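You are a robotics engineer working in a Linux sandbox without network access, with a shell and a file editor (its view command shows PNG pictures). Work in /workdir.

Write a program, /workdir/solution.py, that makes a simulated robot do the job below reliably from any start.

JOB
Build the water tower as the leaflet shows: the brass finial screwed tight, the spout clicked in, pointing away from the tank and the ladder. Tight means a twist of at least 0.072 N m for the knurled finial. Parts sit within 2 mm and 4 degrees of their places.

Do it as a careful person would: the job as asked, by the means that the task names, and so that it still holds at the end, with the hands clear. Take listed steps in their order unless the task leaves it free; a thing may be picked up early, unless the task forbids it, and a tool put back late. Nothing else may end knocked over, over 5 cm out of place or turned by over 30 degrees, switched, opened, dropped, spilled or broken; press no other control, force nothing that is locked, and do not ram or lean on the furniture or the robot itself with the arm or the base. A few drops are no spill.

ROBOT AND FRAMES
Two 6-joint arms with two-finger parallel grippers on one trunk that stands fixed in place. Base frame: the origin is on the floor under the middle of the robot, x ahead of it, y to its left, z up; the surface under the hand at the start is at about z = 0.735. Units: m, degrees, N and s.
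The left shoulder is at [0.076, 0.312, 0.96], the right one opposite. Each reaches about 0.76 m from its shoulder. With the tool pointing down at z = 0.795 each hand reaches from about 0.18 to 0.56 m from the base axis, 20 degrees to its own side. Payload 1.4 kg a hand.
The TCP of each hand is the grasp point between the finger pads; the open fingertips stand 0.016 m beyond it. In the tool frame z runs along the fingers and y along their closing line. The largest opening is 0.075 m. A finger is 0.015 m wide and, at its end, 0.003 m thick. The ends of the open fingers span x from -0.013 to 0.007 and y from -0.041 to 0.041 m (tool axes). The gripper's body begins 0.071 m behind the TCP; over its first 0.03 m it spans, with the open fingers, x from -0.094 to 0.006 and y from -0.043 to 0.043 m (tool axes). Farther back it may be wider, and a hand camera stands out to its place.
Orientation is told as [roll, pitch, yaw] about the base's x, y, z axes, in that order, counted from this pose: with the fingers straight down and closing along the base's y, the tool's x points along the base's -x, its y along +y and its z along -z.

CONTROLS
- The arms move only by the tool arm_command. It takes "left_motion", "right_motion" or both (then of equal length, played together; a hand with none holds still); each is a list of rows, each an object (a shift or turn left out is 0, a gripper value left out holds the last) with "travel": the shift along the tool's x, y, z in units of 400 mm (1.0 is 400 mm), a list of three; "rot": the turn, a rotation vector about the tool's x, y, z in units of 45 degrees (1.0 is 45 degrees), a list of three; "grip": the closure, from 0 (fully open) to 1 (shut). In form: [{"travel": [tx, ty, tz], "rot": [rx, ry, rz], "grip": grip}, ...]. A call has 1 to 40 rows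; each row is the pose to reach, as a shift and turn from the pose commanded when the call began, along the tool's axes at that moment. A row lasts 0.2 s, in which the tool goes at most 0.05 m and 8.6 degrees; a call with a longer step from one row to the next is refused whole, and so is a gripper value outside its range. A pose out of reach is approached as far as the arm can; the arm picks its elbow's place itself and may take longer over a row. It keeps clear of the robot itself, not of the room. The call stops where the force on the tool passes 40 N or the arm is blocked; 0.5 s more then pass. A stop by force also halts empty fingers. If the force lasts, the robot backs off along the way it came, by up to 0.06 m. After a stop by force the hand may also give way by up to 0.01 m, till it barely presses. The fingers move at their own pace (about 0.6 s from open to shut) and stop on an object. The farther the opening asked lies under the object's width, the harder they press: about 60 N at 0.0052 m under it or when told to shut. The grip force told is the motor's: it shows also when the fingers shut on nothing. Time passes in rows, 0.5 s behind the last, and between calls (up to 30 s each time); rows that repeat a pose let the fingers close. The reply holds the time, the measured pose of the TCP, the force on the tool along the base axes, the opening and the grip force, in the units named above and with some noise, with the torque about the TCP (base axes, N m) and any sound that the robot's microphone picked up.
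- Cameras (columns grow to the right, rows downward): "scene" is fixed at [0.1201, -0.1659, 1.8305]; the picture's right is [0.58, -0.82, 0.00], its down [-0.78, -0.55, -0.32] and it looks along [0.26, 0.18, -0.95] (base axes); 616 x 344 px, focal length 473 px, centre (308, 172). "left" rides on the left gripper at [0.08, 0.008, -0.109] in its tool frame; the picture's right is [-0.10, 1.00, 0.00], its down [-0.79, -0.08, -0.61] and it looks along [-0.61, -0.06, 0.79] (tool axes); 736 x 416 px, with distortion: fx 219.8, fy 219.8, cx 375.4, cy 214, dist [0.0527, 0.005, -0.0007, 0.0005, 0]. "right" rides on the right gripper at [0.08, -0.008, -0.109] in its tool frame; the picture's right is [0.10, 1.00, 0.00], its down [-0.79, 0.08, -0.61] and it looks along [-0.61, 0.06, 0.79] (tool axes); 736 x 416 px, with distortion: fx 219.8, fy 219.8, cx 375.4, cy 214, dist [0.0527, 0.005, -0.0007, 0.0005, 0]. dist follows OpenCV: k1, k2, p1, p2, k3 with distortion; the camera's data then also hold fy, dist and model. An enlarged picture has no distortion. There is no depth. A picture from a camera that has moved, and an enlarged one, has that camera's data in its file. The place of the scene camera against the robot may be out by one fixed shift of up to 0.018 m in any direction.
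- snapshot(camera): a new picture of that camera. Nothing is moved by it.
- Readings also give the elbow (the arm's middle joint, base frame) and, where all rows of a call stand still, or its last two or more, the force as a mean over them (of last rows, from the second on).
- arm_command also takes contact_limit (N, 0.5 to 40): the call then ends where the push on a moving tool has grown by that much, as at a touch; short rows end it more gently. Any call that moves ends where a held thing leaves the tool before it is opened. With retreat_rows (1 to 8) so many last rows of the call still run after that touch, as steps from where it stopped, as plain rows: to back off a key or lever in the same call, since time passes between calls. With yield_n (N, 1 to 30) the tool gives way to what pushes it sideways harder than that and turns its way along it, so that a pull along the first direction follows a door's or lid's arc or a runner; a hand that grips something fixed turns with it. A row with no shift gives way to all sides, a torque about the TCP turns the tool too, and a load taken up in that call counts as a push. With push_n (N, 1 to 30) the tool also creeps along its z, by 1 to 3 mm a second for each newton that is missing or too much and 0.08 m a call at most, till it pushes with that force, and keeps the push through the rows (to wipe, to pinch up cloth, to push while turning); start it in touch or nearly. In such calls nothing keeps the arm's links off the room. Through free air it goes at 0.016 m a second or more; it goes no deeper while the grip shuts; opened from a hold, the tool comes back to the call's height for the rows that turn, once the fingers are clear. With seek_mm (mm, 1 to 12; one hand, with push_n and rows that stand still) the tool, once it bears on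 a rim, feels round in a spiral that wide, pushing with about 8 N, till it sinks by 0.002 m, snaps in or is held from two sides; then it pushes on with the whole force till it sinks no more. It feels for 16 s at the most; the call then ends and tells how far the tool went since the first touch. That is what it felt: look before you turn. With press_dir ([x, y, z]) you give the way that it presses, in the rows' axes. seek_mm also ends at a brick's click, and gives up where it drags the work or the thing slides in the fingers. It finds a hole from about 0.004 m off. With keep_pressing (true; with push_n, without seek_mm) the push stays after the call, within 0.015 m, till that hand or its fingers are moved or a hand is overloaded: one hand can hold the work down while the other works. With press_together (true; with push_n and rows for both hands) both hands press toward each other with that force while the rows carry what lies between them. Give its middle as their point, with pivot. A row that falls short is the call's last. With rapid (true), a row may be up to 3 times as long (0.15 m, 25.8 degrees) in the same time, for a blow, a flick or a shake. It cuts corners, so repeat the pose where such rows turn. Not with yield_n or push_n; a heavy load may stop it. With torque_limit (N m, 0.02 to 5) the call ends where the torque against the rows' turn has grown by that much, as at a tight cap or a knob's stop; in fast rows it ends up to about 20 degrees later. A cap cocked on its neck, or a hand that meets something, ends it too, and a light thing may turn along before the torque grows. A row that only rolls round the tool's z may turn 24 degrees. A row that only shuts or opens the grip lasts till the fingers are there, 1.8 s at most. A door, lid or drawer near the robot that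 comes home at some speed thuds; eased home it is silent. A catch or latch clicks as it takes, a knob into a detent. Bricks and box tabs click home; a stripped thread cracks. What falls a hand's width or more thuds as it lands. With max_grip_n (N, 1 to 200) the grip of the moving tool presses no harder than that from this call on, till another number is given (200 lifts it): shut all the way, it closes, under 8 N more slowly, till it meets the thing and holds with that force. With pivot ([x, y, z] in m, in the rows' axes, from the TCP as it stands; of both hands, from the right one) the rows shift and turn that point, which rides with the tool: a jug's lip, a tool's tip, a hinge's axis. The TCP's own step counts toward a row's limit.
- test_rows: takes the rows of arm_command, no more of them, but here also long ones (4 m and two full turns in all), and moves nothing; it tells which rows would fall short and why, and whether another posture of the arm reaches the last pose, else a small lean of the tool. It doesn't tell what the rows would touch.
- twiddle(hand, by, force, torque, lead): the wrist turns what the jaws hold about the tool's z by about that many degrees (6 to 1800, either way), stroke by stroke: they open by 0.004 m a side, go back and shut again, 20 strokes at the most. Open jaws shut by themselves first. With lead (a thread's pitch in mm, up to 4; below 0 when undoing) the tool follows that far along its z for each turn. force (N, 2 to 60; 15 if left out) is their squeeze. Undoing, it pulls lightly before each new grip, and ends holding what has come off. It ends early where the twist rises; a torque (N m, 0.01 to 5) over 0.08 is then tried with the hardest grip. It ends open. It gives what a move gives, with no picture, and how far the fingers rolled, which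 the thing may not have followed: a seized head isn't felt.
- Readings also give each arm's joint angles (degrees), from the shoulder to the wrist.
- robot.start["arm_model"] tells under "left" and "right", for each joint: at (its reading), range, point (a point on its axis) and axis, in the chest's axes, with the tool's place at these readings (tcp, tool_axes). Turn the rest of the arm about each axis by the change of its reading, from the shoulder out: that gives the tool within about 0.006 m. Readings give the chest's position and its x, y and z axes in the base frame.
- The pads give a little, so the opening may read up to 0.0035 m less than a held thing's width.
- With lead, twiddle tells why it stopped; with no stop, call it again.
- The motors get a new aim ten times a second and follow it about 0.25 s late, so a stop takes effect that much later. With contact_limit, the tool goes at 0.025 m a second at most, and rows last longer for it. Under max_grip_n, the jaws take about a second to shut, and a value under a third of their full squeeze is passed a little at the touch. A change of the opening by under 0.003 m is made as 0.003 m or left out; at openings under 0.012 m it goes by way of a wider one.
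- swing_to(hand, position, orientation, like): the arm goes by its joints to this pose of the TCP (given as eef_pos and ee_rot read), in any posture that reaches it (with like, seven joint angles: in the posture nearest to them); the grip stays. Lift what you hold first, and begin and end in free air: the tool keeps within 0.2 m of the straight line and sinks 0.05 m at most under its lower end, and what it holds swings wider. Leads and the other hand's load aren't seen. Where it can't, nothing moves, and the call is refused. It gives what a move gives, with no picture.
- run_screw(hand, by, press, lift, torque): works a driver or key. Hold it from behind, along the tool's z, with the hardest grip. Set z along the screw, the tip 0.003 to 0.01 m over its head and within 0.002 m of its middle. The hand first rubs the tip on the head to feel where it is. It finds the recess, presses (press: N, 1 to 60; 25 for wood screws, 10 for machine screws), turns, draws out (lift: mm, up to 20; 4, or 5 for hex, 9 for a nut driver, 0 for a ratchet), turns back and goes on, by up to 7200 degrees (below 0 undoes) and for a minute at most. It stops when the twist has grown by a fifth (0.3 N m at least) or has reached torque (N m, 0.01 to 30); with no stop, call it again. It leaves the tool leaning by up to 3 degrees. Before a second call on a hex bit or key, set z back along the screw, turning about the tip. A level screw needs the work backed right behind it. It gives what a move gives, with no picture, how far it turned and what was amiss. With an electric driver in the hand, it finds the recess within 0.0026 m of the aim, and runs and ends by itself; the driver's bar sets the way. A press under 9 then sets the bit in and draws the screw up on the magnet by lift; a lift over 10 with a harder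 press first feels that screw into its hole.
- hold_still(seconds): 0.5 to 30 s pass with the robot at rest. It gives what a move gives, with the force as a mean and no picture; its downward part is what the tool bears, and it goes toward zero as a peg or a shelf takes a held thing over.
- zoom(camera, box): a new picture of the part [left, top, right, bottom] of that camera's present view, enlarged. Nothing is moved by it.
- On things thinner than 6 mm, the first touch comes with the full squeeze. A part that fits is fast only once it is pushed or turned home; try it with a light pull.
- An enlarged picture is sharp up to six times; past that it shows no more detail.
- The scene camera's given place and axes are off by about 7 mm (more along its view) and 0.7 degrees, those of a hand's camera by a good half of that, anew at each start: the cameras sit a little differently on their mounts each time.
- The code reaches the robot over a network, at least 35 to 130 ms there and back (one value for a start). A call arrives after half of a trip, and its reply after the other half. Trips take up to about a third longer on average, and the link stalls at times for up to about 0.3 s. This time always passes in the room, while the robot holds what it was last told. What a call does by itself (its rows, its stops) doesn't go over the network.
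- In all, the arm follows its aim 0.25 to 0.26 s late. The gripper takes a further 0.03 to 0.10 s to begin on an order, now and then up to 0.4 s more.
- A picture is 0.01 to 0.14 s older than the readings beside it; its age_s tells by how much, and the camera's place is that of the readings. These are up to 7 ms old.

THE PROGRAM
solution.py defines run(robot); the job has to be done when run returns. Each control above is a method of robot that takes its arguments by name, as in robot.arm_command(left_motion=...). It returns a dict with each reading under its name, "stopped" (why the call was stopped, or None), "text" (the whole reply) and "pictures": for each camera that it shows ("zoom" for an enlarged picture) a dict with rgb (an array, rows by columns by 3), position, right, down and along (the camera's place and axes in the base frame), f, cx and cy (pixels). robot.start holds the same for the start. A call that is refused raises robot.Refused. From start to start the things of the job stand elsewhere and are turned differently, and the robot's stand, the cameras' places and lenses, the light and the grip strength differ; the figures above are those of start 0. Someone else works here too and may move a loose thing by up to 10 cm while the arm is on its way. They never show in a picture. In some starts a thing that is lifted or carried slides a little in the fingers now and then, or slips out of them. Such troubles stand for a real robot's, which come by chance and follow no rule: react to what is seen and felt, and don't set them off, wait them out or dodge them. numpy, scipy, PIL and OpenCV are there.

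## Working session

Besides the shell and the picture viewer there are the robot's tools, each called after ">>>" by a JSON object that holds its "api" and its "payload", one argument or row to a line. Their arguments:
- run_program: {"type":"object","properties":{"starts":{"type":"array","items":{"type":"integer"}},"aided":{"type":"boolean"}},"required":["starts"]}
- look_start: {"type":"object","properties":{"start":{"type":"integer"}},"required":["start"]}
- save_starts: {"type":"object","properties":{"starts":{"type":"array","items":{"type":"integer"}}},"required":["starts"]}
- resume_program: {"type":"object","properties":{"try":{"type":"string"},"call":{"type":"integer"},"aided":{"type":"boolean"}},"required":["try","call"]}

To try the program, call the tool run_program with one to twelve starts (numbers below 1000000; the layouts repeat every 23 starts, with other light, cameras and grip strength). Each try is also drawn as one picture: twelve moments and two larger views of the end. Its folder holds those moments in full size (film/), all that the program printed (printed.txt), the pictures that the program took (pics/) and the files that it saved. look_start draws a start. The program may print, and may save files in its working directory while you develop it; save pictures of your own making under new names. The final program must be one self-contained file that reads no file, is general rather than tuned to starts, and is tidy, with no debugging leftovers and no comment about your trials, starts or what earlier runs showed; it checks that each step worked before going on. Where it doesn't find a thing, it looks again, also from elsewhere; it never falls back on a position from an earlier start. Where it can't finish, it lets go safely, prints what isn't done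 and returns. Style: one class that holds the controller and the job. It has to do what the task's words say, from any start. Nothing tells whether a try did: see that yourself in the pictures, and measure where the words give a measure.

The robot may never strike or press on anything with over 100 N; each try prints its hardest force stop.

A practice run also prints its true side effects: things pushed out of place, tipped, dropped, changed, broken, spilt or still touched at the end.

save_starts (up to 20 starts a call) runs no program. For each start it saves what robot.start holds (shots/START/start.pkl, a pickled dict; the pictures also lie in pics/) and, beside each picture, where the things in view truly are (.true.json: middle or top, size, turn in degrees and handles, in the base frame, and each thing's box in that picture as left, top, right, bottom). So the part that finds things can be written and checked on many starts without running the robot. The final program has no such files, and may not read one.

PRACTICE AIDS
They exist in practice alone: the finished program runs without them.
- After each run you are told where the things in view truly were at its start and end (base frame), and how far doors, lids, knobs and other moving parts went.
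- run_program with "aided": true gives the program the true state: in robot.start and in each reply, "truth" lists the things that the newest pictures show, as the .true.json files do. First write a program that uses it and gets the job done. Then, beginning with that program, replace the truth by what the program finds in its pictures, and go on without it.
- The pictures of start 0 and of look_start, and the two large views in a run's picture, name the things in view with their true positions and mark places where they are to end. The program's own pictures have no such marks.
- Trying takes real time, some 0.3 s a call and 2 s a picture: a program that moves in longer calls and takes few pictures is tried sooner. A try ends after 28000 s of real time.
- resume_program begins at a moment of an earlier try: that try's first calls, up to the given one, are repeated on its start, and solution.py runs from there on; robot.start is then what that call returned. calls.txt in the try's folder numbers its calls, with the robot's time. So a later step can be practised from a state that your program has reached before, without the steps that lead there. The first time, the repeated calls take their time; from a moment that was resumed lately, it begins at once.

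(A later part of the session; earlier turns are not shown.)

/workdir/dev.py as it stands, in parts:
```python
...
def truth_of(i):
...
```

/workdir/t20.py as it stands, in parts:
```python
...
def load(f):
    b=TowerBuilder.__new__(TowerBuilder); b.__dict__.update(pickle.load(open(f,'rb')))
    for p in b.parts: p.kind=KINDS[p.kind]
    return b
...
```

View /workdir/runs/024_start22/film.png

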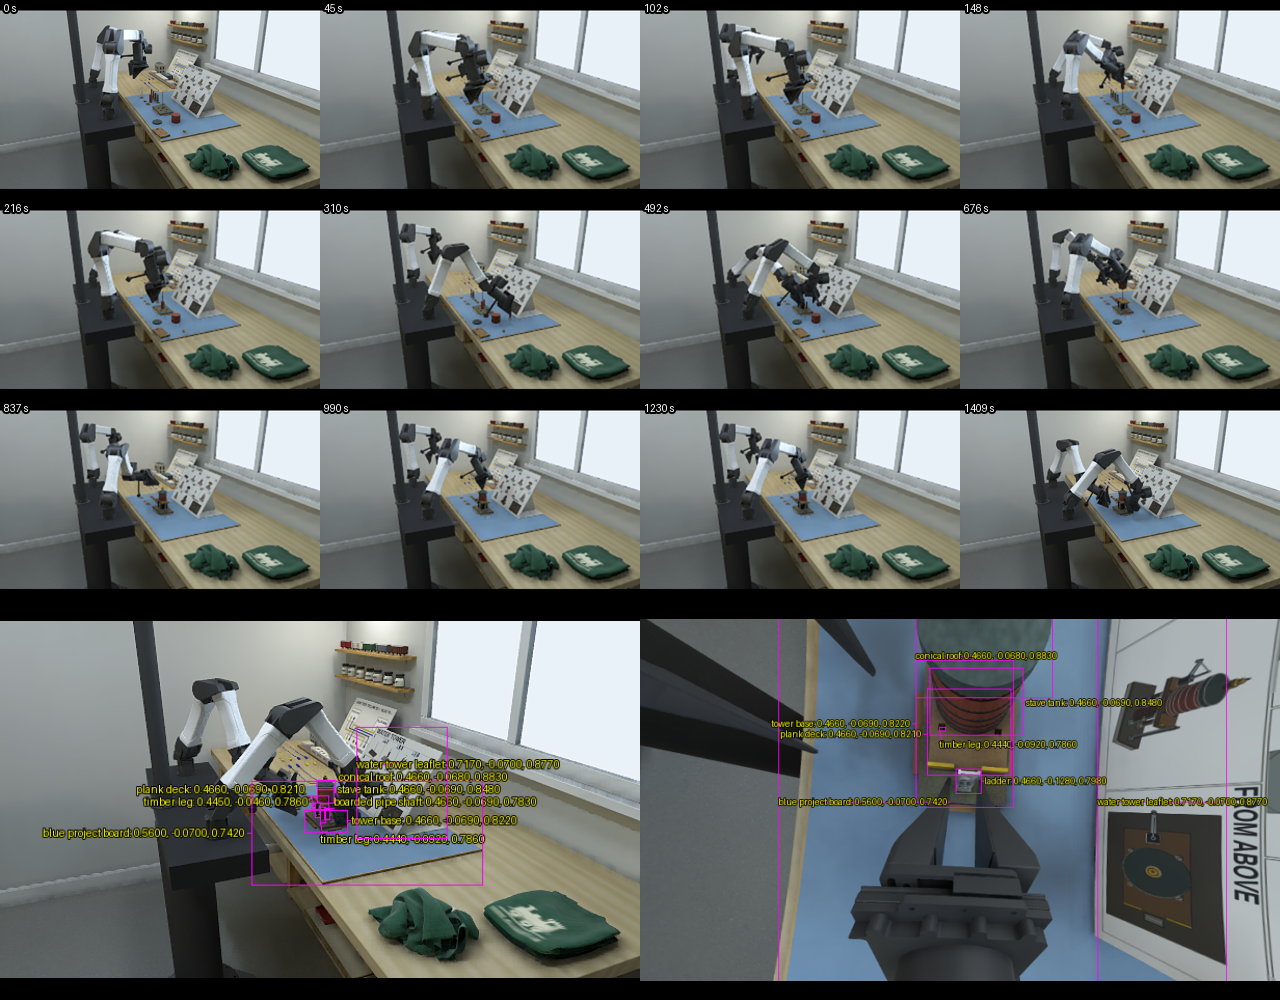

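```bash
cd /workdir && python3 - <<'E'
from offline import *
for i in range(23):
    O,t=truth_of(i)
    print(i,[((c*1000).round(1).tolist(),y,ti) for n,c,y,ti in t if n=='spout'],end='; ')
E
echo; grep -n "identify" runs/024_start22/log.txt | awk '$4+0>0.6' | head -20 | cut -c1-140; ls runs/024_start22/fits | grep ident | head -30 | tr '\n' ' '; grep -o '"filler spout[^}]*}' shots/22/pics/000_scene.true.json | head -2; python3 -c "
import json
for th in json.load(open('shots/22/pics/000_scene.true.json'))['things']:
    if 'spout' in th['name']: print(th)"
```

```text
0 [([-168.0, 195.0, 6.0], -61.0, 90)]; 1 [([127.0, 198.0, 6.0], 20.0, 90)]; 2 [([112.0, 103.0, 6.0], -109.0, 90)]; 3 [([-145.0, 175.0, 6.0], 156.0, 90)]; 4 [([-101.0, 72.0, 6.0], 43.0, 90)]; 5 [([80.0, 246.0, 6.0], -85.0, 90)]; 6 [([99.0, 112.0, 6.0], 113.0, 90)]; 7 [([-121.0, 347.0, 6.0], 55.0, 90)]; 8 [([-133.0, 6.0, 6.0], 127.0, 90)]; 9 [([113.0, 155.0, 6.0], 20.0, 90)]; 10 [([-136.0, -21.0, 6.0], 179.0, 90)]; 11 [([27.0, 349.0, 6.0], 74.0, 90)]; 12 [([-114.0, 172.0, 6.0], 148.0, 90)]; 13 [([-161.0, -44.0, 6.0], -120.0, 90)]; 14 [([-88.0, 166.0, 6.0], 6.0, 90)]; 15 [([-9.0, 137.0, 6.0], 95.0, 90)]; 16 [([-87.0, 9.0, 6.0], 34.0, 90)]; 17 [([100.0, 133.0, 6.0], -145.0, 90)]; 18 [([-42.0, 353.0, 6.0], -145.0, 90)]; 19 [([70.0, 106.0, 6.0], 92.0, 90)]; 20 [([-132.0, 160.0, 6.0], -2.0, 90)]; 21 [([-87.0, 118.0, 6.0], -60.0, 90)]; 22 [([30.0, 99.0, 5.0], -90.0, 90)]; 
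26:[36]   fit identify 0.97/228 [ 1.1  0.2 -2.3 -0.2  0.1  4.9] sd [0.4 0.1 0.7 0.1 0.2 1.2]
31:[37]   fit identify 0.68/320 [ 0.7  4.   3.8 -0.8  0.2  6.4] sd [0.1 0.1 0.5 0.3 0.5 0.1]
32:[37]   fit identify 0.88/320 [ 1.2  2.2  3.8 -0.4  0.1  6.4] sd [0.1 0.1 0.5 0.3 0.4 0.1]
33:[37]   fit identify 0.69/320 [ 1.2  2.3  3.8 -0.8  0.1 -8.6] sd [0.1 0.1 0.5 0.3 0.5 0.1]
34:[37]   fit identify 0.88/320 [ 2.1  1.6  3.8 -0.4  0.  -8.6] sd [0.1 0.1 0.5 0.3 0.4 0.1]
35:[37]   fit identify 0.69/320 [ 2.5  2.8  3.7 -0.7  0.3 21.4] sd [0.1 0.1 0.5 0.3 0.5 0.1]
36:[38]   fit identify 0.98/219 [-0.3 -0.3  1.2 -0.7  0.2  0.4] sd [0.1 0.1 0.6 0.4 0.4 1. ]
40:[43]   fit identify 0.98/179 [ 0.4  0.6  0.2 -0.1 -0.3  0.5] sd [0.4 0.2 0.8 0.1 0.1 0.4]
41:[43]   fit identify 0.98/179 [  0.2  -0.3   0.2  -0.1  -0.3 -14.4] sd [0.4 0.2 0.8 0.1 0.1 0.4]
42:[43]   fit identify 0.98/179 [ 0.4  0.6  0.2 -0.2 -0.3 15.5] sd [0.4 0.2 0.8 0.1 0.1 0.4]
65:[55]   fit identify 0.82/318 [-0.7  1.7 -0.5 -7.6  0.2 -0. ] sd [0.3 0.4 0.6 0.4 0.3 0.2]
74:[60]   fit identify 0.74/153 [ 0.5 -0.1 -0.1 -0.9  0.2 -0.7] sd [0.7 0.9 0.6 1.  1.  0.5]
75:[60]   fit identify 0.73/153 [ 0.2 -0.7 -0.1 -0.8  0.3 14.3] sd [0.7 0.9 0.6 1.  1.  0.5]
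76:[60]   fit identify 0.74/153 [  0.4  -1.6  -0.   -0.8   0.1 -15.5] sd [0.7 0.9 0.6 1.  1.  0.5]
0036_005_identify.jpg 0037_006_identify.jpg 0037_007_identify.jpg 0037_008_identify.jpg 0037_009_identify.jpg 0037_010_identify.jpg 0038_011_identify.jpg 0043_012_identify.jpg 0043_013_identify.jpg 0043_014_identify.jpg 0055_015_identify.jpg 0060_016_identify.jpg 0060_017_identify.jpg 0060_018_identify.jpg "filler spout", "centre": [0.495, 0.029, 0.749], "size": [0.042, 0.012, 0.047], "yaw": -90.0, "tilt": 90, "foot_top_z": [0.74, 0.758]}
{'name': 'filler spout', 'centre': [0.495, 0.029, 0.749], 'size': [0.042, 0.012, 0.047], 'yaw': -90.0, 'tilt': 90, 'foot_top_z': [0.74, 0.758]}
```

```bash
cd /workdir && for s in 0 9 16 22 3; do grep "fit register" runs/024_start$s/log.txt | awk -v s=$s '{split($4,a,"/"); if (a[1]<0.62 && a[2]>=40) print s,$1,$4}' | tr '\n' ';'; echo; done; for s in 0 9 16 22 3; do grep "fit look" runs/024_start$s/log.txt | awk -v s=$s '{split($4,a,"/"); if (a[1]<0.62 && a[2]>=40) print s,$1,$4}' | tr '\n' ';'; echo; done; awk -F'[][]' '$2>=518 && $2<=641' runs/024_start16/log.txt | grep -v "trim\|register" | cut -c1-140 | head -70
```

```text
0 [680] 0.56/157;

16 [328] 0.53/450;
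22 [432] 0.53/148;
3 [466] 0.60/53;3 [488] 0.53/40;3 [659] 0.49/172;3 [666] 0.60/146;3 [685] 0.61/289;3 [694] 0.61/281;3 [700] 0.61/276;3 [708] 0.59/273;3 [752] 0.61/265;3 [758] 0.60/264;3 [765] 0.61/272;3 [773] 0.61/264;3 [789] 0.60/260;


16 [871] 0.60/368;


[518] pick r n5 lag [-0.1  1.9 -1.6 -0.  -0.1 -0.2] F [-0.2  0.1 -2.3] w56.4 part (-122.2,-166.8,49.3;t0.3,y-0.6)
[518] PLAN roof right put az30/t10 (0.0,0.0,129.0;t0.0,y0.0) w59 0.1s
[519] travel r n13 lag [ 0.6  1.7  1.6  0.4 -0.4 -0.1] F [-4.  -2.5 -1.6] w56.4 part (0.1,1.4,174.3;t0.6,y-45.1)
[521]   fit look 0.80/891 [ 0.1 -0.9  0.3 -0.1 -0.1 -0.1] sd [0.3 0.2 0.4 0.1 0.1 0. ]
[521]   fit check_hold 0.94/212 [ 0.2  0.1  0.3 -0.1  0.2 -0. ] sd [0.1 0.1 0.2 0.1 0.1 0.3]
[522] set_jaws l n1 lag [ 2.8  0.2 -0.1  0.1 -0.2 -0.3] F [-0.3 -0.4  0.3] w74.9 tcp [-159.   532.1  253.5]
[523] travel l n23 lag [ 0.1  1.5 -1.1  0.   0.5  0.2] F [ 2.3 -0.3 -0.3] w74.9 tcp [-85.6 136.8 202.9]
[524]   fit look 0.72/447 [-1.6 -1.2  1.2  0.1 -0.   0.2] sd [0.6 0.6 0.5 0.1 0.1 0.1]
[526] set_down r n2 lag [-0.5  1.4  1.8  0.3 -0.  -0.1] F [3.7 2.1 1. ] w56.4 part (-0.5,1.4,166.5;t0.3,y-45.1)
[527] lower r n1 lag [-0.4  1.6  2.   0.3 -0.  -0.1] F [0.4 0.3 1.6] w56.4 part (-0.5,1.6,163.7;t0.3,y-45.1)
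[528]   fit check_hold 0.94/211 [ 0.2  0.1  0.3 -0.1  0.2  0. ] sd [0.2 0.1 0.3 0.2 0.2 0.3]
[529]   fit measure 0.69/152 [ 0.8  0.3 -0.2 -0.2  0.3  0. ] sd [0.2 0.2 0.  0.  0.1 0. ]
[531]   fit check_hold 0.93/211 [-0.7 -0.3  0.2  0.2 -0.3 -0. ] sd [0.2 0.1 0.3 0.2 0.2 0.3]
[532]   fit measure 0.71/151 [ 0.9  0.3  0.  -0.2  0.4 -0. ] sd [0.2 0.2 0.  0.  0.1 0. ]
[533] lower r n1 lag [-0.1  1.4  1.1  0.2  0.2 -0.3] F [1.4 1.2 0.6] w56.4 part (-0.1,0.0,158.3;t0.3,y-45.7)
[534] lower r n2 lag [ 0.1  1.4  1.7  0.3  0.2 -0.3] F [0.7 0.4 0.8] w56.4 part (0.0,0.0,154.4;t0.2,y-45.7)
[535] lower r n2 lag [ 0.2  1.6  1.5  0.3  0.1 -0.3] F [0.7 0.1 0.5] w56.4 part (0.0,0.1,149.7;t0.2,y-45.7)
[536] lower r n2 lag [-0.   0.6  1.6  0.2  0.2 -0.4] F [0.6 1.  1.3] w56.4 part (-0.2,-1.0,145.3;t0.3,y-45.8)
[537] lower r n2 lag [ 0.   0.7  3.5  0.3  0.1 -0.4] F [4.3 3.5 8.5] w56.4 part (-0.2,-0.9,142.7;t0.2,y-45.8)
[538] lower r n2 lag [-0.1  0.2  7.2  0.5 -0.1 -0.4] F [ 2.2  2.3 14.4] w56.4 part (-0.3,-1.3,141.9;t0.1,y-45.8)
[539] lower r n5 lag [ 1.2  1.8  0.9  0.5 -0.1 -0.4] F [-0.1  1.1  0.4] w56.4 part (1.0,0.1,149.9;t0.1,y-45.8)
[540]   fit check_hold 0.94/211 [-0.7 -0.3 -0.1  0.2 -0.5 -0. ] sd [0.2 0.1 0.3 0.2 0.2 0.3]
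[541]   fit measure 0.73/153 [ 0.5  0.2  0.  -0.2  0.3  0. ] sd [0.1 0.2 0.  0.  0.1 0. ]
[544] lower r n2 lag [ 0.9  1.3  1.8  0.5  0.1 -0.1] F [0.8 0.8 1.2] w56.4 part (-0.5,-0.3,146.3;t0.2,y-45.4)
[545] lower r n2 lag [ 0.5  1.4  2.7  0.5  0.  -0.1] F [-1.  -0.6  4.4] w56.4 part (-0.9,-0.2,142.7;t0.1,y-45.4)
[546] lower r n2 lag [ 0.7  1.4  6.2  0.6 -0.  -0.1] F [-2.5 -3.3  8.3] w56.4 part (-0.8,-0.2,141.7;t0.1,y-45.4)
[547] lower r n5 lag [ 1.   1.7  1.   0.6 -0.1 -0.1] F [-3.9 -2.7 -1.6] w56.4 part (-0.5,-0.1,149.7;t0.1,y-45.4)
[548]   fit check_hold 0.92/211 [-0.5 -0.2 -0.   0.1 -0.3 -0. ] sd [0.2 0.1 0.3 0.2 0.2 0.3]
[549]   fit measure 0.72/152 [ 0.6  0.2  0.1 -0.1  0.2  0. ] sd [0.1 0.2 0.  0.  0.1 0. ]
[554] lower r n1 lag [-0.2  0.6  1.9  0.6 -0.3  0.1] F [ 0.2 -0.1  0.5] w56.4 part (-0.6,-0.4,146.2;t0.1,y-45.6)
[555] lower r n2 lag [-0.1  0.4  3.2  0.6 -0.3  0. ] F [-4.3 -3.   3. ] w56.4 part (-0.6,-0.8,143.0;t0.1,y-45.7)
[556] lower r n2 lag [-0.1  0.7  7.1  0.5 -0.1  0. ] F [-3.8 -1.7  9.6] w56.4 part (-0.6,-0.5,142.3;t0.3,y-45.7)
[557] lower r n5 lag [ 1.1  1.4  1.   0.5 -0.2  0.1] F [-3.4 -2.3 -1.7] w56.4 part (0.6,0.1,150.4;t0.2,y-45.6)
[558]   fit check_hold 0.94/211 [-0.5 -0.2 -0.1  0.1 -0.2 -0.1] sd [0.2 0.1 0.3 0.2 0.2 0.3]
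[559]   fit measure 0.70/151 [ 0.5  0.2  0.1 -0.1  0.1 -0. ] sd [0.1 0.2 0.  0.  0.1 0. ]
[564] lower r n2 lag [ 2.8  1.4  1.   0.5 -0.7 -0.3] F [1.9 1.8 1.3] w56.4 part (-0.0,-2.1,145.9;t0.4,y-45.9)
[565] lower r n2 lag [ 3.1  1.3  2.7  0.6 -0.8 -0.3] F [1.1 1.7 4.7] w56.4 part (0.2,-2.2,143.1;t0.5,y-45.9)
[566] lower r n2 lag [ 2.9  1.5  6.1  0.7 -1.1 -0.3] F [-3.4 -2.   9.4] w56.4 part (0.1,-2.1,142.1;t0.8,y-45.9)
[567] lower r n5 lag [ 3.2  1.7  0.1  0.5 -0.7 -0.3] F [-3.9 -1.9 -1.4] w56.4 part (0.3,-2.0,149.3;t0.4,y-45.9)
[568]   fit check_hold 0.95/211 [-0.5 -0.2 -0.1  0.  -0.2 -0. ] sd [0.2 0.1 0.3 0.2 0.2 0.3]
[569]   fit measure 0.72/153 [ 0.3  0.1  0.  -0.   0.1  0. ] sd [0.1 0.2 0.  0.  0.1 0. ]
[574] lower r n1 lag [ 0.5  0.5  0.   0.4 -0.1 -0. ] F [5.4 3.6 0. ] w56.4 part (-0.9,-0.8,144.7;t0.2,y-45.5)
[575] lower r n2 lag [ 0.6  0.6  3.   0.4 -0.2 -0. ] F [2.4 1.7 4.8] w56.4 part (-0.7,-0.7,143.2;t0.1,y-45.5)
[576] lower r n2 lag [ 0.9  0.   6.4  0.6 -0.5 -0.1] F [ 2.9  2.4 12.8] w56.4 part (-0.5,-1.3,142.0;t0.2,y-45.6)
[577] lower r n5 lag [ 1.3  0.5  0.8  0.6 -0.5 -0. ] F [-3.2 -1.8 -1.4] w56.4 part (-0.1,-1.0,149.9;t0.2,y-45.5)
[578]   fit check_hold 0.95/211 [-0.3 -0.1 -0.1  0.  -0.1 -0. ] sd [0.2 0.1 0.3 0.2 0.2 0.3]
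[579]   fit measure 0.75/153 [ 0.4  0.2  0.1 -0.1  0.1 -0. ] sd [0.1 0.2 0.  0.  0.1 0. ]
[584] lower r n1 lag [ 0.6  0.9  2.3  0.4 -0.4  0.2] F [-0.4  0.   1.4] w56.4 part (-0.7,0.1,146.9;t0.1,y-45.5)
[585] lower r n2 lag [ 0.9  0.6  3.1  0.4 -0.4  0.1] F [-3.9 -2.6 -0.1] w56.4 part (-0.5,-0.3,143.2;t0.1,y-45.6)
[586] lower r n2 lag [ 0.5  0.5  6.6  0.5 -0.6  0.1] F [ 2.8  1.5 11.3] w56.4 part (-0.8,-0.3,142.2;t0.1,y-45.6)
[587] lower r n5 lag [ 1.7  0.9  1.   0.5 -0.5  0.1] F [-4.3 -1.7  0.1] w56.4 part (0.3,-0.1,150.3;t0.1,y-45.6)
[588]   fit check_hold 0.94/211 [-0.4 -0.2 -0.1  0.1 -0.2 -0. ] sd [0.2 0.1 0.3 0.2 0.2 0.3]
[589]   fit measure 0.74/153 [ 0.4  0.1  0.1 -0.1  0.1  0. ] sd [0.1 0.2 0.  0.  0.1 0. ]
[594]   fit check_hold 0.93/211 [-0.3 -0.1 -0.   0.1 -0.1 -0.1] sd [0.2 0.1 0.3 0.2 0.2 0.3]
[595]   fit measure 0.72/152 [ 0.4  0.2  0.  -0.1  0.1 -0. ] sd [0.1 0.2 0.  0.  0.1 0. ]
[597] lower r n1 lag [ 1.9 -0.3  2.5  0.2 -0.3  0.1] F [ 0.4 -1.   1.4] w56.4 part (-0.9,0.8,147.2;t0.1,y-45.8)
[598] lower r n2 lag [ 1.8 -0.4  3.1  0.1 -0.2  0.1] F [-0.2 -0.4  1.5] w56.4 part (-1.1,0.6,143.3;t0.3,y-45.9)
[599] lower r n2 lag [ 2.1 -0.5  6.4  0.2 -0.5  0.1] F [ 2.5  2.4 12.2] w56.4 part (-0.8,0.5,142.2;t0.3,y-45.9)
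[599] SETBACK roof the roof does not slide down the rod ['advance', 'put', 'set_down', 'enter', 'slide_down']
[600] recover r n3 lag [ 0.9  0.1  0.1  0.  -0.2 -0. ] F [ 3.9  2.7 -0.1] w56.4 part (0.2,0.5,145.3;t0.4,y-45.9)
[601] set_jaws l n1 lag [-0.3  0.8 -0.7 -0.1  0.2  0. ] F [-1.5  0.4  1.2] w74.9 tcp [-85.7 138.3 202.2]
[602] travel l n7 lag [-0.1  0.5  0.2 -0.1 -0.2 -0.3] F [-1.2  1.3  0. ] w74.9 tcp [-85.9 133.9 204.5]
[603]   fit look 0.71/446 [-1.4 -1.5  0.3  0.1 -0.   0.2] sd [0.6 0.5 0.5 0.1 0.1 0.1]
[605] lower r n2 lag [ 0.8  0.4 -1.1  0.1 -0.3  0.1] F [ 1.4  0.3 -1.1] w56.4 part (-0.0,0.7,147.2;t0.5,y-45.8)
[606]   fit check_hold 0.93/211 [-0.3 -0.1 -0.1  0.1 -0.1 -0.1] sd [0.2 0.1 0.3 0.2 0.2 0.3]
[607]   fit measure 0.72/156 [ 0.3  0.1  0.  -0.   0.  -0. ] sd [0.1 0.2 0.  0.  0.1 0. ]
[612] lower r n2 lag [ 2.  -1.4  0.5 -0.2 -0.3 -0.3] F [ 0.1  0.1 -0.6] w56.4 part (0.2,-1.1,144.3;t0.1,y-45.7)
[613] lower r n2 lag [ 1.9 -1.2  3.1 -0.2 -0.4 -0.3] F [4.6 2.1 6.2] w56.4 part (0.0,-0.9,142.4;t0.1,y-45.7)
[614] lower r n2 lag [ 1.6 -1.2  6.9 -0.1 -0.5 -0.3] F [ 2.2  1.3 11.8] w56.4 part (-0.2,-0.9,141.7;t0.3,y-45.7)
[615] lower r n5 lag [ 2.4 -0.4  1.7  0.  -0.5 -0.3] F [ 0.1 -0.5 -0.7] w56.4 part (0.5,-0.2,150.4;t0.3,y-45.7)
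```

```bash
cd /workdir && wc -l src/*.py && cat src/00_head.py src/a_geom.py src/h1_motion.py
```

```text
    12 src/00_head.py
    93 src/a_geom.py
   150 src/b_shape.py
   195 src/c_vision.py
   128 src/d_arm.py
    65 src/e_models.py
   237 src/f_plan.py
   157 src/g_find.py
   265 src/h1_motion.py
   134 src/h2_look.py
    91 src/h3_plan.py
   288 src/h4_handle.py
    94 src/h5_fasten.py
    88 src/h6_job.py
  1997 total
"""Builds the water tower kit with two arms, steering every step by fitting part models to camera pictures."""

import itertools
import re
from types import SimpleNamespace

import cv2
import numpy as np
from scipy.linalg import block_diag
from scipy.ndimage import minimum_filter1d
from scipy.spatial import ConvexHull
from scipy.spatial.transform import Rotation
# ---------------------------------------------------------------- rigid motions

MM = 0.001
DEG = np.pi / 180
EX, EY, EZ = np.eye(3)
DOWN = np.diag([-1.0, 1.0, -1.0])


def rot(vector):
    """Rotation matrix of a rotation vector."""
    return cv2.Rodrigues(np.asarray(vector, float).reshape(3))[0]


def rotvec(matrix):
    """Rotation vector of a rotation matrix."""
    return Rotation.from_matrix(matrix).as_rotvec()


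def pose(rotation=None, position=(0, 0, 0)):
    out = np.eye(4)
    if rotation is not None:
        out[:3, :3] = rotation
    out[:3, 3] = position
    return out


def shift(x=0.0, y=0.0, z=0.0):
    return pose(None, (x, y, z))


def spin(axis, degrees):
    return pose(rot(np.asarray(axis) * degrees * DEG))


def inv(frame):
    return pose(frame[:3, :3].T, -frame[:3, :3].T @ frame[:3, 3])


def carry(frame, points):
    return np.asarray(points) @ frame[:3, :3].T + frame[:3, 3]


def unit(vector):
    return vector / np.maximum(np.linalg.norm(vector, axis=-1, keepdims=True), 1e-12)


def square_up(matrix):
    u, _, v = np.linalg.svd(matrix)
    return u @ v


def nudge(frame, step):
    """The frame shifted by step[:3] and turned about its origin by step[3:], along its parent's axes."""
    return pose(rot(step[3:]) @ frame[:3, :3], frame[:3, 3] + step[:3])


def gap(frame, target):
    """The step that nudges the frame onto the target."""
    return np.r_[target[:3, 3] - frame[:3, 3], rotvec(target[:3, :3] @ frame[:3, :3].T)]


def skew(v):
    return np.array([[0, -v[2], v[1]], [v[2], 0, -v[0]], [-v[1], v[0], 0]])


def spread(mm, degrees, axes=None):
    """Covariance of a step with these standard deviations, along the given axes."""
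    cov = np.diag(np.r_[np.ones(3) * mm * MM, np.ones(3) * degrees * DEG] ** 2)
    return cov if axes is None else turn_cov(cov, axes)


def turn_cov(cov, rotation):
    both = np.kron(np.eye(2), rotation)
    return both @ cov @ both.T


def lever(arm):
    """Maps a step of a frame to the step of a point fixed to it at this distance."""
    out = np.eye(6)
    out[:3, 3:] = -skew(arm)
    return out


def wrap(degrees, period=360.0):
    return (degrees + period / 2) % period - period / 2


def heading(vector):
    return np.arctan2(vector[1], vector[0]) / DEG


def angle(a, b):
    return np.arccos(np.clip(unit(a) @ unit(b), -1, 1)) / DEG
# ---------------------------------------------------------------- the builder

BOARD_HEIGHT = 0.744
WIDEST = 75 * MM
SQUEEZE = 40.0
STROKE = 140
TWIST = 0.12
GAZE = unit(np.array([-0.36, 0.0, 0.93]))
# Where to look for parts: hand, point on the board (mm), turn away from the arm's plane and tilt (degrees).
VANTAGES = [("right", (-40, -250), -20, 0), ("left", (-30, 230), 15, 0), ("right", (0, -150), 35, 25),
            ("left", (-30, 80), -35, 25), ("right", (-40, -40), -25, 20), ("left", (40, 150), 35, 30),
            ("right", (40, -300), 25, 15), ("left", (-60, 330), -40, 5), ("right", (-110, -300), 60, -10),
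            ("left", (-100, 0), 0, 0), ("right", (80, -60), 20, 10), ("left", (80, 60), -10, 15)]


class TowerBuilder:
    """Holds the controller of both arms and the steps of the job. All poses are in the board's frame."""

    def __init__(self, robot):
        self.robot = robot
        self.troubles = (RuntimeError, ValueError, cv2.error, robot.Refused)
        self.clicked = False
        self.berth = 25 * MM
        self.rng = np.random.default_rng(0)
        start = robot.start
        views = {name: lens(picture) for name, picture in start["pictures"].items()}
        self.stand = shift(*-locate_board(views.values(), BOARD_HEIGHT))
        self.hands = {name: SimpleNamespace(
            name=name, links=chain(start["arm_model"][name], start["chest position"]), flaws=FLAW_MEAN.copy(),
            doubt=np.diag(FLAW_SIGMA ** 2), sightings=[], drift=np.eye(4), optics=views[name], tint=None, grip=0.0,
            part=None, hold=None, span=0.0, parked=False, sure=False) for name in ("right", "left")}
        self.take_readings(start)
        for hand in self.hands.values():
            hand.aim = hand.read
            hand.mount = inv(hand.read) @ hand.optics.eye
        self.parts = [self.new_part("shaft", None, (0, 0, 8), (ROD_TOP, 14))]
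        self.parts += [self.new_part("leg", home, (*seat, 8), (14,)) for home, seat in zip(LEG_HOLDERS, LEG_SEATS)]
        self.parts += [self.new_part("deck", None, (0, 0, 70), (ROD_TOP, 76)),
                       self.new_part("tank", None, (0, 0, 79), (ROD_TOP,)),
                       self.new_part("roof", None, (0, 0, 129), (ROD_TOP,)),
                       self.new_part("finial", None, (0, 0, 149), (ROD_TOP,)),
                       self.new_part("ladder", LADDER_HOLDER, (0, -59, 8), (14,)),
                       self.new_part("spout", None, (0, 43, 73), (79,))]

    @staticmethod
    def new_part(name, home, seat, mouths):
        """A part with its seat in the tower and the heights at which its foot meets a hole or the rod (mm)."""
        return SimpleNamespace(kind=KINDS[name], pose=None if home is None else shift(home[0] * MM, home[1] * MM),
                               seat=shift(*np.multiply(seat, MM)), mouths=np.multiply(mouths, MM), fitted=False,
                               last_pose=None)

    # ------------------------------------------------------------ readings and motion

    def take_readings(self, reply):
        self.clicked |= bool(re.search(r"heard.*(snap|click)", reply["text"]))
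        for name, hand in self.hands.items():
            turn = Rotation.from_euler("xyz", reply[name + "_ee_rot"], degrees=True).as_matrix()
            hand.read = pose(turn @ DOWN, reply[name + "_eef_pos"])
            hand.q = backward(hand.links, hand.read[None])[0]
            if np.isnan(hand.q).any():
                hand.q = np.array(reply[name + "_joint angles"])[JOINTS] * DEG
            hand.width = reply[name + "_gripper_width"]
            hand.force = np.array(reply[name + "_wrist_force"])
            hand.torque = np.array(reply[name + "_wrist_torque"])

    def tools(self, hand, q):
        return hand.drift @ true_tools(hand.links, hand.flaws, self.stand, q)

    def tool(self, hand):
        return self.tools(hand, hand.q)[0]

    def joints(self, hand, tools):
        return joint_readings(hand.links, hand.flaws, self.stand, inv(hand.drift) @ np.reshape(tools, (-1, 4, 4)))

    def held_pose(self, hand):
        return self.tool(hand) @ hand.hold

    def aimed(self, hand):
        """The pose that the hand is being told to hold."""
        q = backward(hand.links, hand.aim[None])
        return self.tools(hand, hand.q if np.isnan(q).any() else q)[0]

    def play(self, hand, aims, **options):
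        """Commands the hand through poses given as the robot reads them."""
        hand.parked, aims = False, list(aims)
        while aims:
            steps = [gap(np.eye(4), inv(hand.aim) @ aim) for aim in aims[:40]]
            steps = list(itertools.takewhile(lambda step: np.linalg.norm(step[3:]) < 160 * DEG, steps))
            rows = [{"travel": list(s[:3] / 0.4), "rot": list(s[3:] / (45 * DEG)), "grip": hand.grip} for s in steps]
            reply = self.robot.arm_command(**{hand.name + "_motion": rows}, **options)
            self.take_readings(reply)
            hand.aim, aims = aims[len(rows) - 1], aims[len(rows):]
            if reply["stopped"] or "out of reach" in reply["text"]:
                hand.aim = hand.read
                if "torque_limit" in options and "torque grew" in (reply["stopped"] or ""):
                    break
                self.berth += 20 * MM * ("other arm" in reply["text"])
                raise RuntimeError(f"the {hand.name} hand was stopped: {reply['stopped'] or 'out of reach'}")
        return reply

    def glide(self, hand, targets, step=8 * MM, **options):
        """Moves the tool in straight lines through the targets."""
        tools = [self.aimed(hand)]
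        for target in targets:
            tools += between(tools[-1], target, step)
        q = self.joints(hand, tools[1:])
        if joint_room(hand.links, q).min() < 0:
            raise RuntimeError(f"the {hand.name} hand cannot reach that far")
        return self.play(hand, forward(hand.links, q)[0], **options)

    def set_jaws(self, hand, opening, squeeze=SQUEEZE):
        hand.grip = float(np.clip(1 - opening / WIDEST, 0, 1))
        self.play(hand, [hand.aim] * (1 if opening else 4), max_grip_n=squeeze)

    def other(self, hand):
        return self.hands["left" if hand.name == "right" else "right"]

    def holder(self, part):
        return next((hand for hand in self.hands.values() if hand.part is part), None)

    def loose_things(self, without=None):
        return [p for p in self.parts if p.pose is not None and p is not without and not self.holder(p)]

    def arm_space(self, hand, q):
        """Planes of the solids that the hand and its forearm take up in this posture."""
        joints = carry(mount_pose(hand.links, hand.flaws, self.stand), forward(hand.links, q)[1][0])
        forearm = hull([joints[k] / MM + 55 * sign * axis for k in (2, 3) for sign in (-1, 1) for axis in np.eye(3)],
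                       "any", drawn=False)
        return [moved(HAND_SPACE, self.tools(hand, q)[0]).planes, forearm.planes]

    def obstacles(self, hand, without=None):
        """Points on everything small, and the planes of the large solids."""
        points = [BASE_SKIN, FITTINGS_SKIN] + [carry(p.pose, p.kind.skin) for p in self.loose_things(without)]
        walls = [BOARD.pieces[0].planes, np.array([[0, 0, 1, 9 * MM]]), LEAFLET.pieces[0].planes,
                 moved(PEDESTAL, self.stand).planes] + [solid.planes for solid in CLUTTER]
        if hand is not None:
            other = self.other(hand)
            walls += self.arm_space(other, other.q)
            points += [carry(self.held_pose(other), other.part.kind.skin)] if other.part else []
        return np.vstack(points), walls

    def clearances(self, hand, solid, q, obstacles):
        """The room round the hand and the forearm in each of these postures, one at a time."""
        points, walls = obstacles
        tools = self.tools(hand, q)
        joints = carry(mount_pose(hand.links, hand.flaws, self.stand), forward(hand.links, q)[1])
        balls = np.stack([joints[:, 4], joints[:, 3], 0.75 * joints[:, 3] + 0.25 * joints[:, 2]], 1)
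        room = np.minimum(wall_clearance(solid, tools, walls),
                          np.min([depth_outside(w, balls).min(1) for w in walls], axis=0) - LINK_RADIUS)
        for tool, centres, least in zip(tools, balls, room):
            high = points[points[:, 2] > centres[:, 2].min() - LINK_RADIUS - 20 * MM]
            links = np.linalg.norm(high[:, None] - centres, axis=2).min(initial=1.0) - LINK_RADIUS
            yield min(least, links, point_clearance(solid, tool, points))

    def loaded(self, hand):
        return hand_solid(hand.width, [moved(hand.part.kind.box, hand.hold)] if hand.part else [])

    def way_out(self, hand, solid, q, obstacles):
        """A posture a short straight move from this one where the hand has more room, or the posture itself."""
        tool, here = self.tools(hand, q)[0], next(self.clearances(hand, solid, q[None], obstacles))
        back = unit(np.cross(EZ, tool[:3, 1]))
        best, most = q, here + 2 * MM
        for slope in np.arange(-20, 111, 26) * DEG if here < 18 * MM else ():
            steps = np.outer((8, 16, 24, 32), np.cos(slope) * back + np.sin(slope) * EZ) * MM
            way = self.joints(hand, [shift(*step) @ tool for step in steps])
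            rooms = list(self.clearances(hand, solid, way, obstacles)) if joint_room(hand.links, way).min() > 1 else [-1]
            if min(rooms) > here - 1 * MM and rooms[-1] > most:
                best, most = way[-1], rooms[-1]
        return best

    def route(self, hand, end, margin=18 * MM):
        """Joint angles along a way to 'end' that keeps the margin except close to its ends, and the room on the way."""
        solid, obstacles = self.loaded(hand), self.obstacles(hand)
        ends = np.array([self.way_out(hand, solid, q, obstacles) for q in (hand.q, end)])
        first, last = (min(room, margin) - 1 * MM for room in self.clearances(hand, solid, ends, obstacles))
        ways = [ends]
        for count, aside, back in ((1, 0.04, 0), (2, 0.04, 0), (2, 0.04, 0), (1, 0.09, 0.12), (2, 0.06, 0.12)) * 80:
            shares = np.sort(self.rng.uniform(-0.2, 1.2, count)).clip(0, 1)[:, None]
            tools = self.tools(hand, ends[0] + shares * (ends[1] - ends[0]))
            tools[:, :3, 3] += np.c_[self.rng.normal(0, aside, (count, 2)), self.rng.uniform(0, 0.18 - back, count)]
            tools[:, :3, 3] -= tools[:, :3, 2] * self.rng.uniform(0, back, (count, 1))
            vias = np.clip(self.joints(hand, tools), hand.links.limits[:, 0] + 0.06, hand.links.limits[:, 1] - 0.06)
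            if joint_room(hand.links, vias).min() > 1:
                ways.append(np.vstack([ends[0], vias, ends[1]]))
        ways.sort(key=lambda way: np.linalg.norm(np.diff(way, axis=0) * JOINT_LEVERS, axis=1).sum())
        for way in ways:
            q, along = resample(way, 9 * MM)
            need = np.minimum(margin, np.minimum(first + 0.2 * along, last + 0.2 * (along[-1] - along)))
            order = self.rng.permutation(len(q))
            if all(room >= least for room, least in zip(self.clearances(hand, solid, q[order], obstacles), need[order])):
                q = resample(np.vstack([hand.q, way, end]), 1 * MM)[0]
                rooms = list(self.clearances(hand, solid, q[::8], obstacles))
                return q, minimum_filter1d(np.repeat(rooms, 8)[:len(q)], 50)
        return None

    def travel(self, hand, way):
        """Moves the arm along a route, slowly where there is little room."""
        if way is None:
            raise RuntimeError(f"no free way for the {hand.name} hand")
        q, rooms = way
        aims, hand.drift, hand.sure = forward(hand.links, q)[0], np.eye(4), False
        steps = np.linalg.norm(gaps(aims[:-1], aims[1:]).reshape(-1, 2, 3), axis=2) / (34 * MM, 6.5 * DEG)
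        clock = np.r_[0, np.cumsum(steps.max(1) / np.clip(rooms[1:] / (20 * MM), 0.5, 1) ** 2)]
        ticks = np.r_[np.cumsum([0.3, 0.6]), np.arange(1.8, clock[-1] - 1.1, 0.9), clock[-1] - np.array([1.1, 0.5, 0.15, 0, 0])]
        self.play(hand, aims[np.searchsorted(clock, np.sort(ticks.clip(0, clock[-1])))])
        hand.aim = nudge(hand.aim, 0.3 * gap(hand.aim, hand.read))

    def park(self, hand):
        if not hand.parked:
            side = 1 if hand.name == "left" else -1
            rest = shift(0.25, side * 0.47, 1.0) @ leaning(side * 40, 15)
            end = backward(hand.links, rest[None])[0]
            self.travel(hand, self.route(hand, end) or self.route(hand, end, 7 * MM))
            hand.parked = True

    def go(self, hand, tool):
        self.park(self.other(hand))
        end = self.joints(hand, hand.drift @ tool)
        if joint_room(hand.links, end)[0] < 0:
            raise RuntimeError(f"the {hand.name} hand cannot reach that far")
        self.travel(hand, self.route(hand, end[0]) or self.route(hand, end[0], 9 * MM))

    @staticmethod
    def gazing(hand, point, azimuth, tilt, distance):
        """The tool pose whose camera looks at the point from this far, past the fingers."""
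        return shift(*point) @ leaning(azimuth, tilt) @ shift(*(-hand.mount[:3, 3] - GAZE * distance))

    def face(self, hand, point, turn, tilt, distance, room):
        """Brings the hand's camera to look at a point, from as near the wanted side as the arm can."""
        self.park(self.other(hand))
        azimuth = heading(point - carry(self.stand, hand.links.points[0])) + turn
        options = sorted(itertools.product(range(-90, 91, 15), range(-20, 50, 10), (1, 1.15, 1.3, 1.5)),
                         key=lambda o: abs(o[0]) + 2 * abs(o[1]) + 150 * (o[2] - 1))
        q = self.joints(hand, [self.gazing(hand, point, azimuth + a, tilt + t, distance * d) for a, t, d in options])
        q = q[joint_room(hand.links, q) > 5]
        for end, free in zip(q, self.clearances(hand, self.loaded(hand), q, self.obstacles(hand))):
            if free > 15 * MM and self.tools(hand, end)[0, 2, 3] > room:
                return self.travel(hand, self.route(hand, end))
        raise RuntimeError(f"the {hand.name} hand finds no place to look from")

    def posts(self, worker, frames):
        """Postures from which the other hand's camera sees the held part's foot at these poses, the best first."""
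        hand, part = self.other(worker), worker.part
        tools = [frame @ inv(worker.hold) for frame in frames]
        middle = np.mean([frame[:3, 3] for frame in frames], axis=0)
        options = np.array(list(itertools.product(range(-150, 160, 10), range(10, 70, 10), (0.26, 0.3, 0.34, 0.38))))
        posts = np.array([self.gazing(hand, middle, *option) for option in options])
        q = self.joints(hand, posts)
        usable = joint_room(hand.links, q) > 5
        options, q, eyes = options[usable], q[usable], (posts[usable] @ hand.mount)[:, :3, 3]
        foot = part.kind.skin[part.kind.skin[:, 2] < 14 * MM][::3]
        standing = [(BASE, BOARD_FRAME, 0.0)] + [(p.kind.body, p.pose, 2 * MM) for p in self.loose_things()]
        own_sight = unit(frames[0][:3, 3] - (tools[0] @ worker.mount)[:3, 3])
        cost = 3 * (unit(frames[0][:3, 3] - eyes) @ own_sight) ** 2 + 0.01 * np.abs(options[:, 1] - 35) + 5 * options[:, 2]
        for frame, tool in zip(frames, tools):
            things = standing + self.hand_things(tool, worker.width, 1 * MM)
            cost += [3 / len(frames) * hidden(carry(frame, foot), eye, things).mean() for eye in eyes]
        work = self.joints(worker, tools + [backed_off(tools[-1], HOVER), shift(z=20 * MM) @ tools[0]])
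        work = np.vstack([work[~np.isnan(work).any(1)], worker.q])
        points, walls = self.obstacles(hand)
        walls += [planes for posture in work for planes in self.arm_space(worker, posture)]
        q, solid, tools = q[np.argsort(cost)], hand_solid(opening_for(worker.span)), self.tools(worker, work)
        for end, room in zip(q, self.clearances(hand, hand_solid(WIDEST), q, (points, walls))):
            if room > 15 * MM and wall_clearance(solid, tools, self.arm_space(hand, end)).min() > self.berth:
                yield end
```

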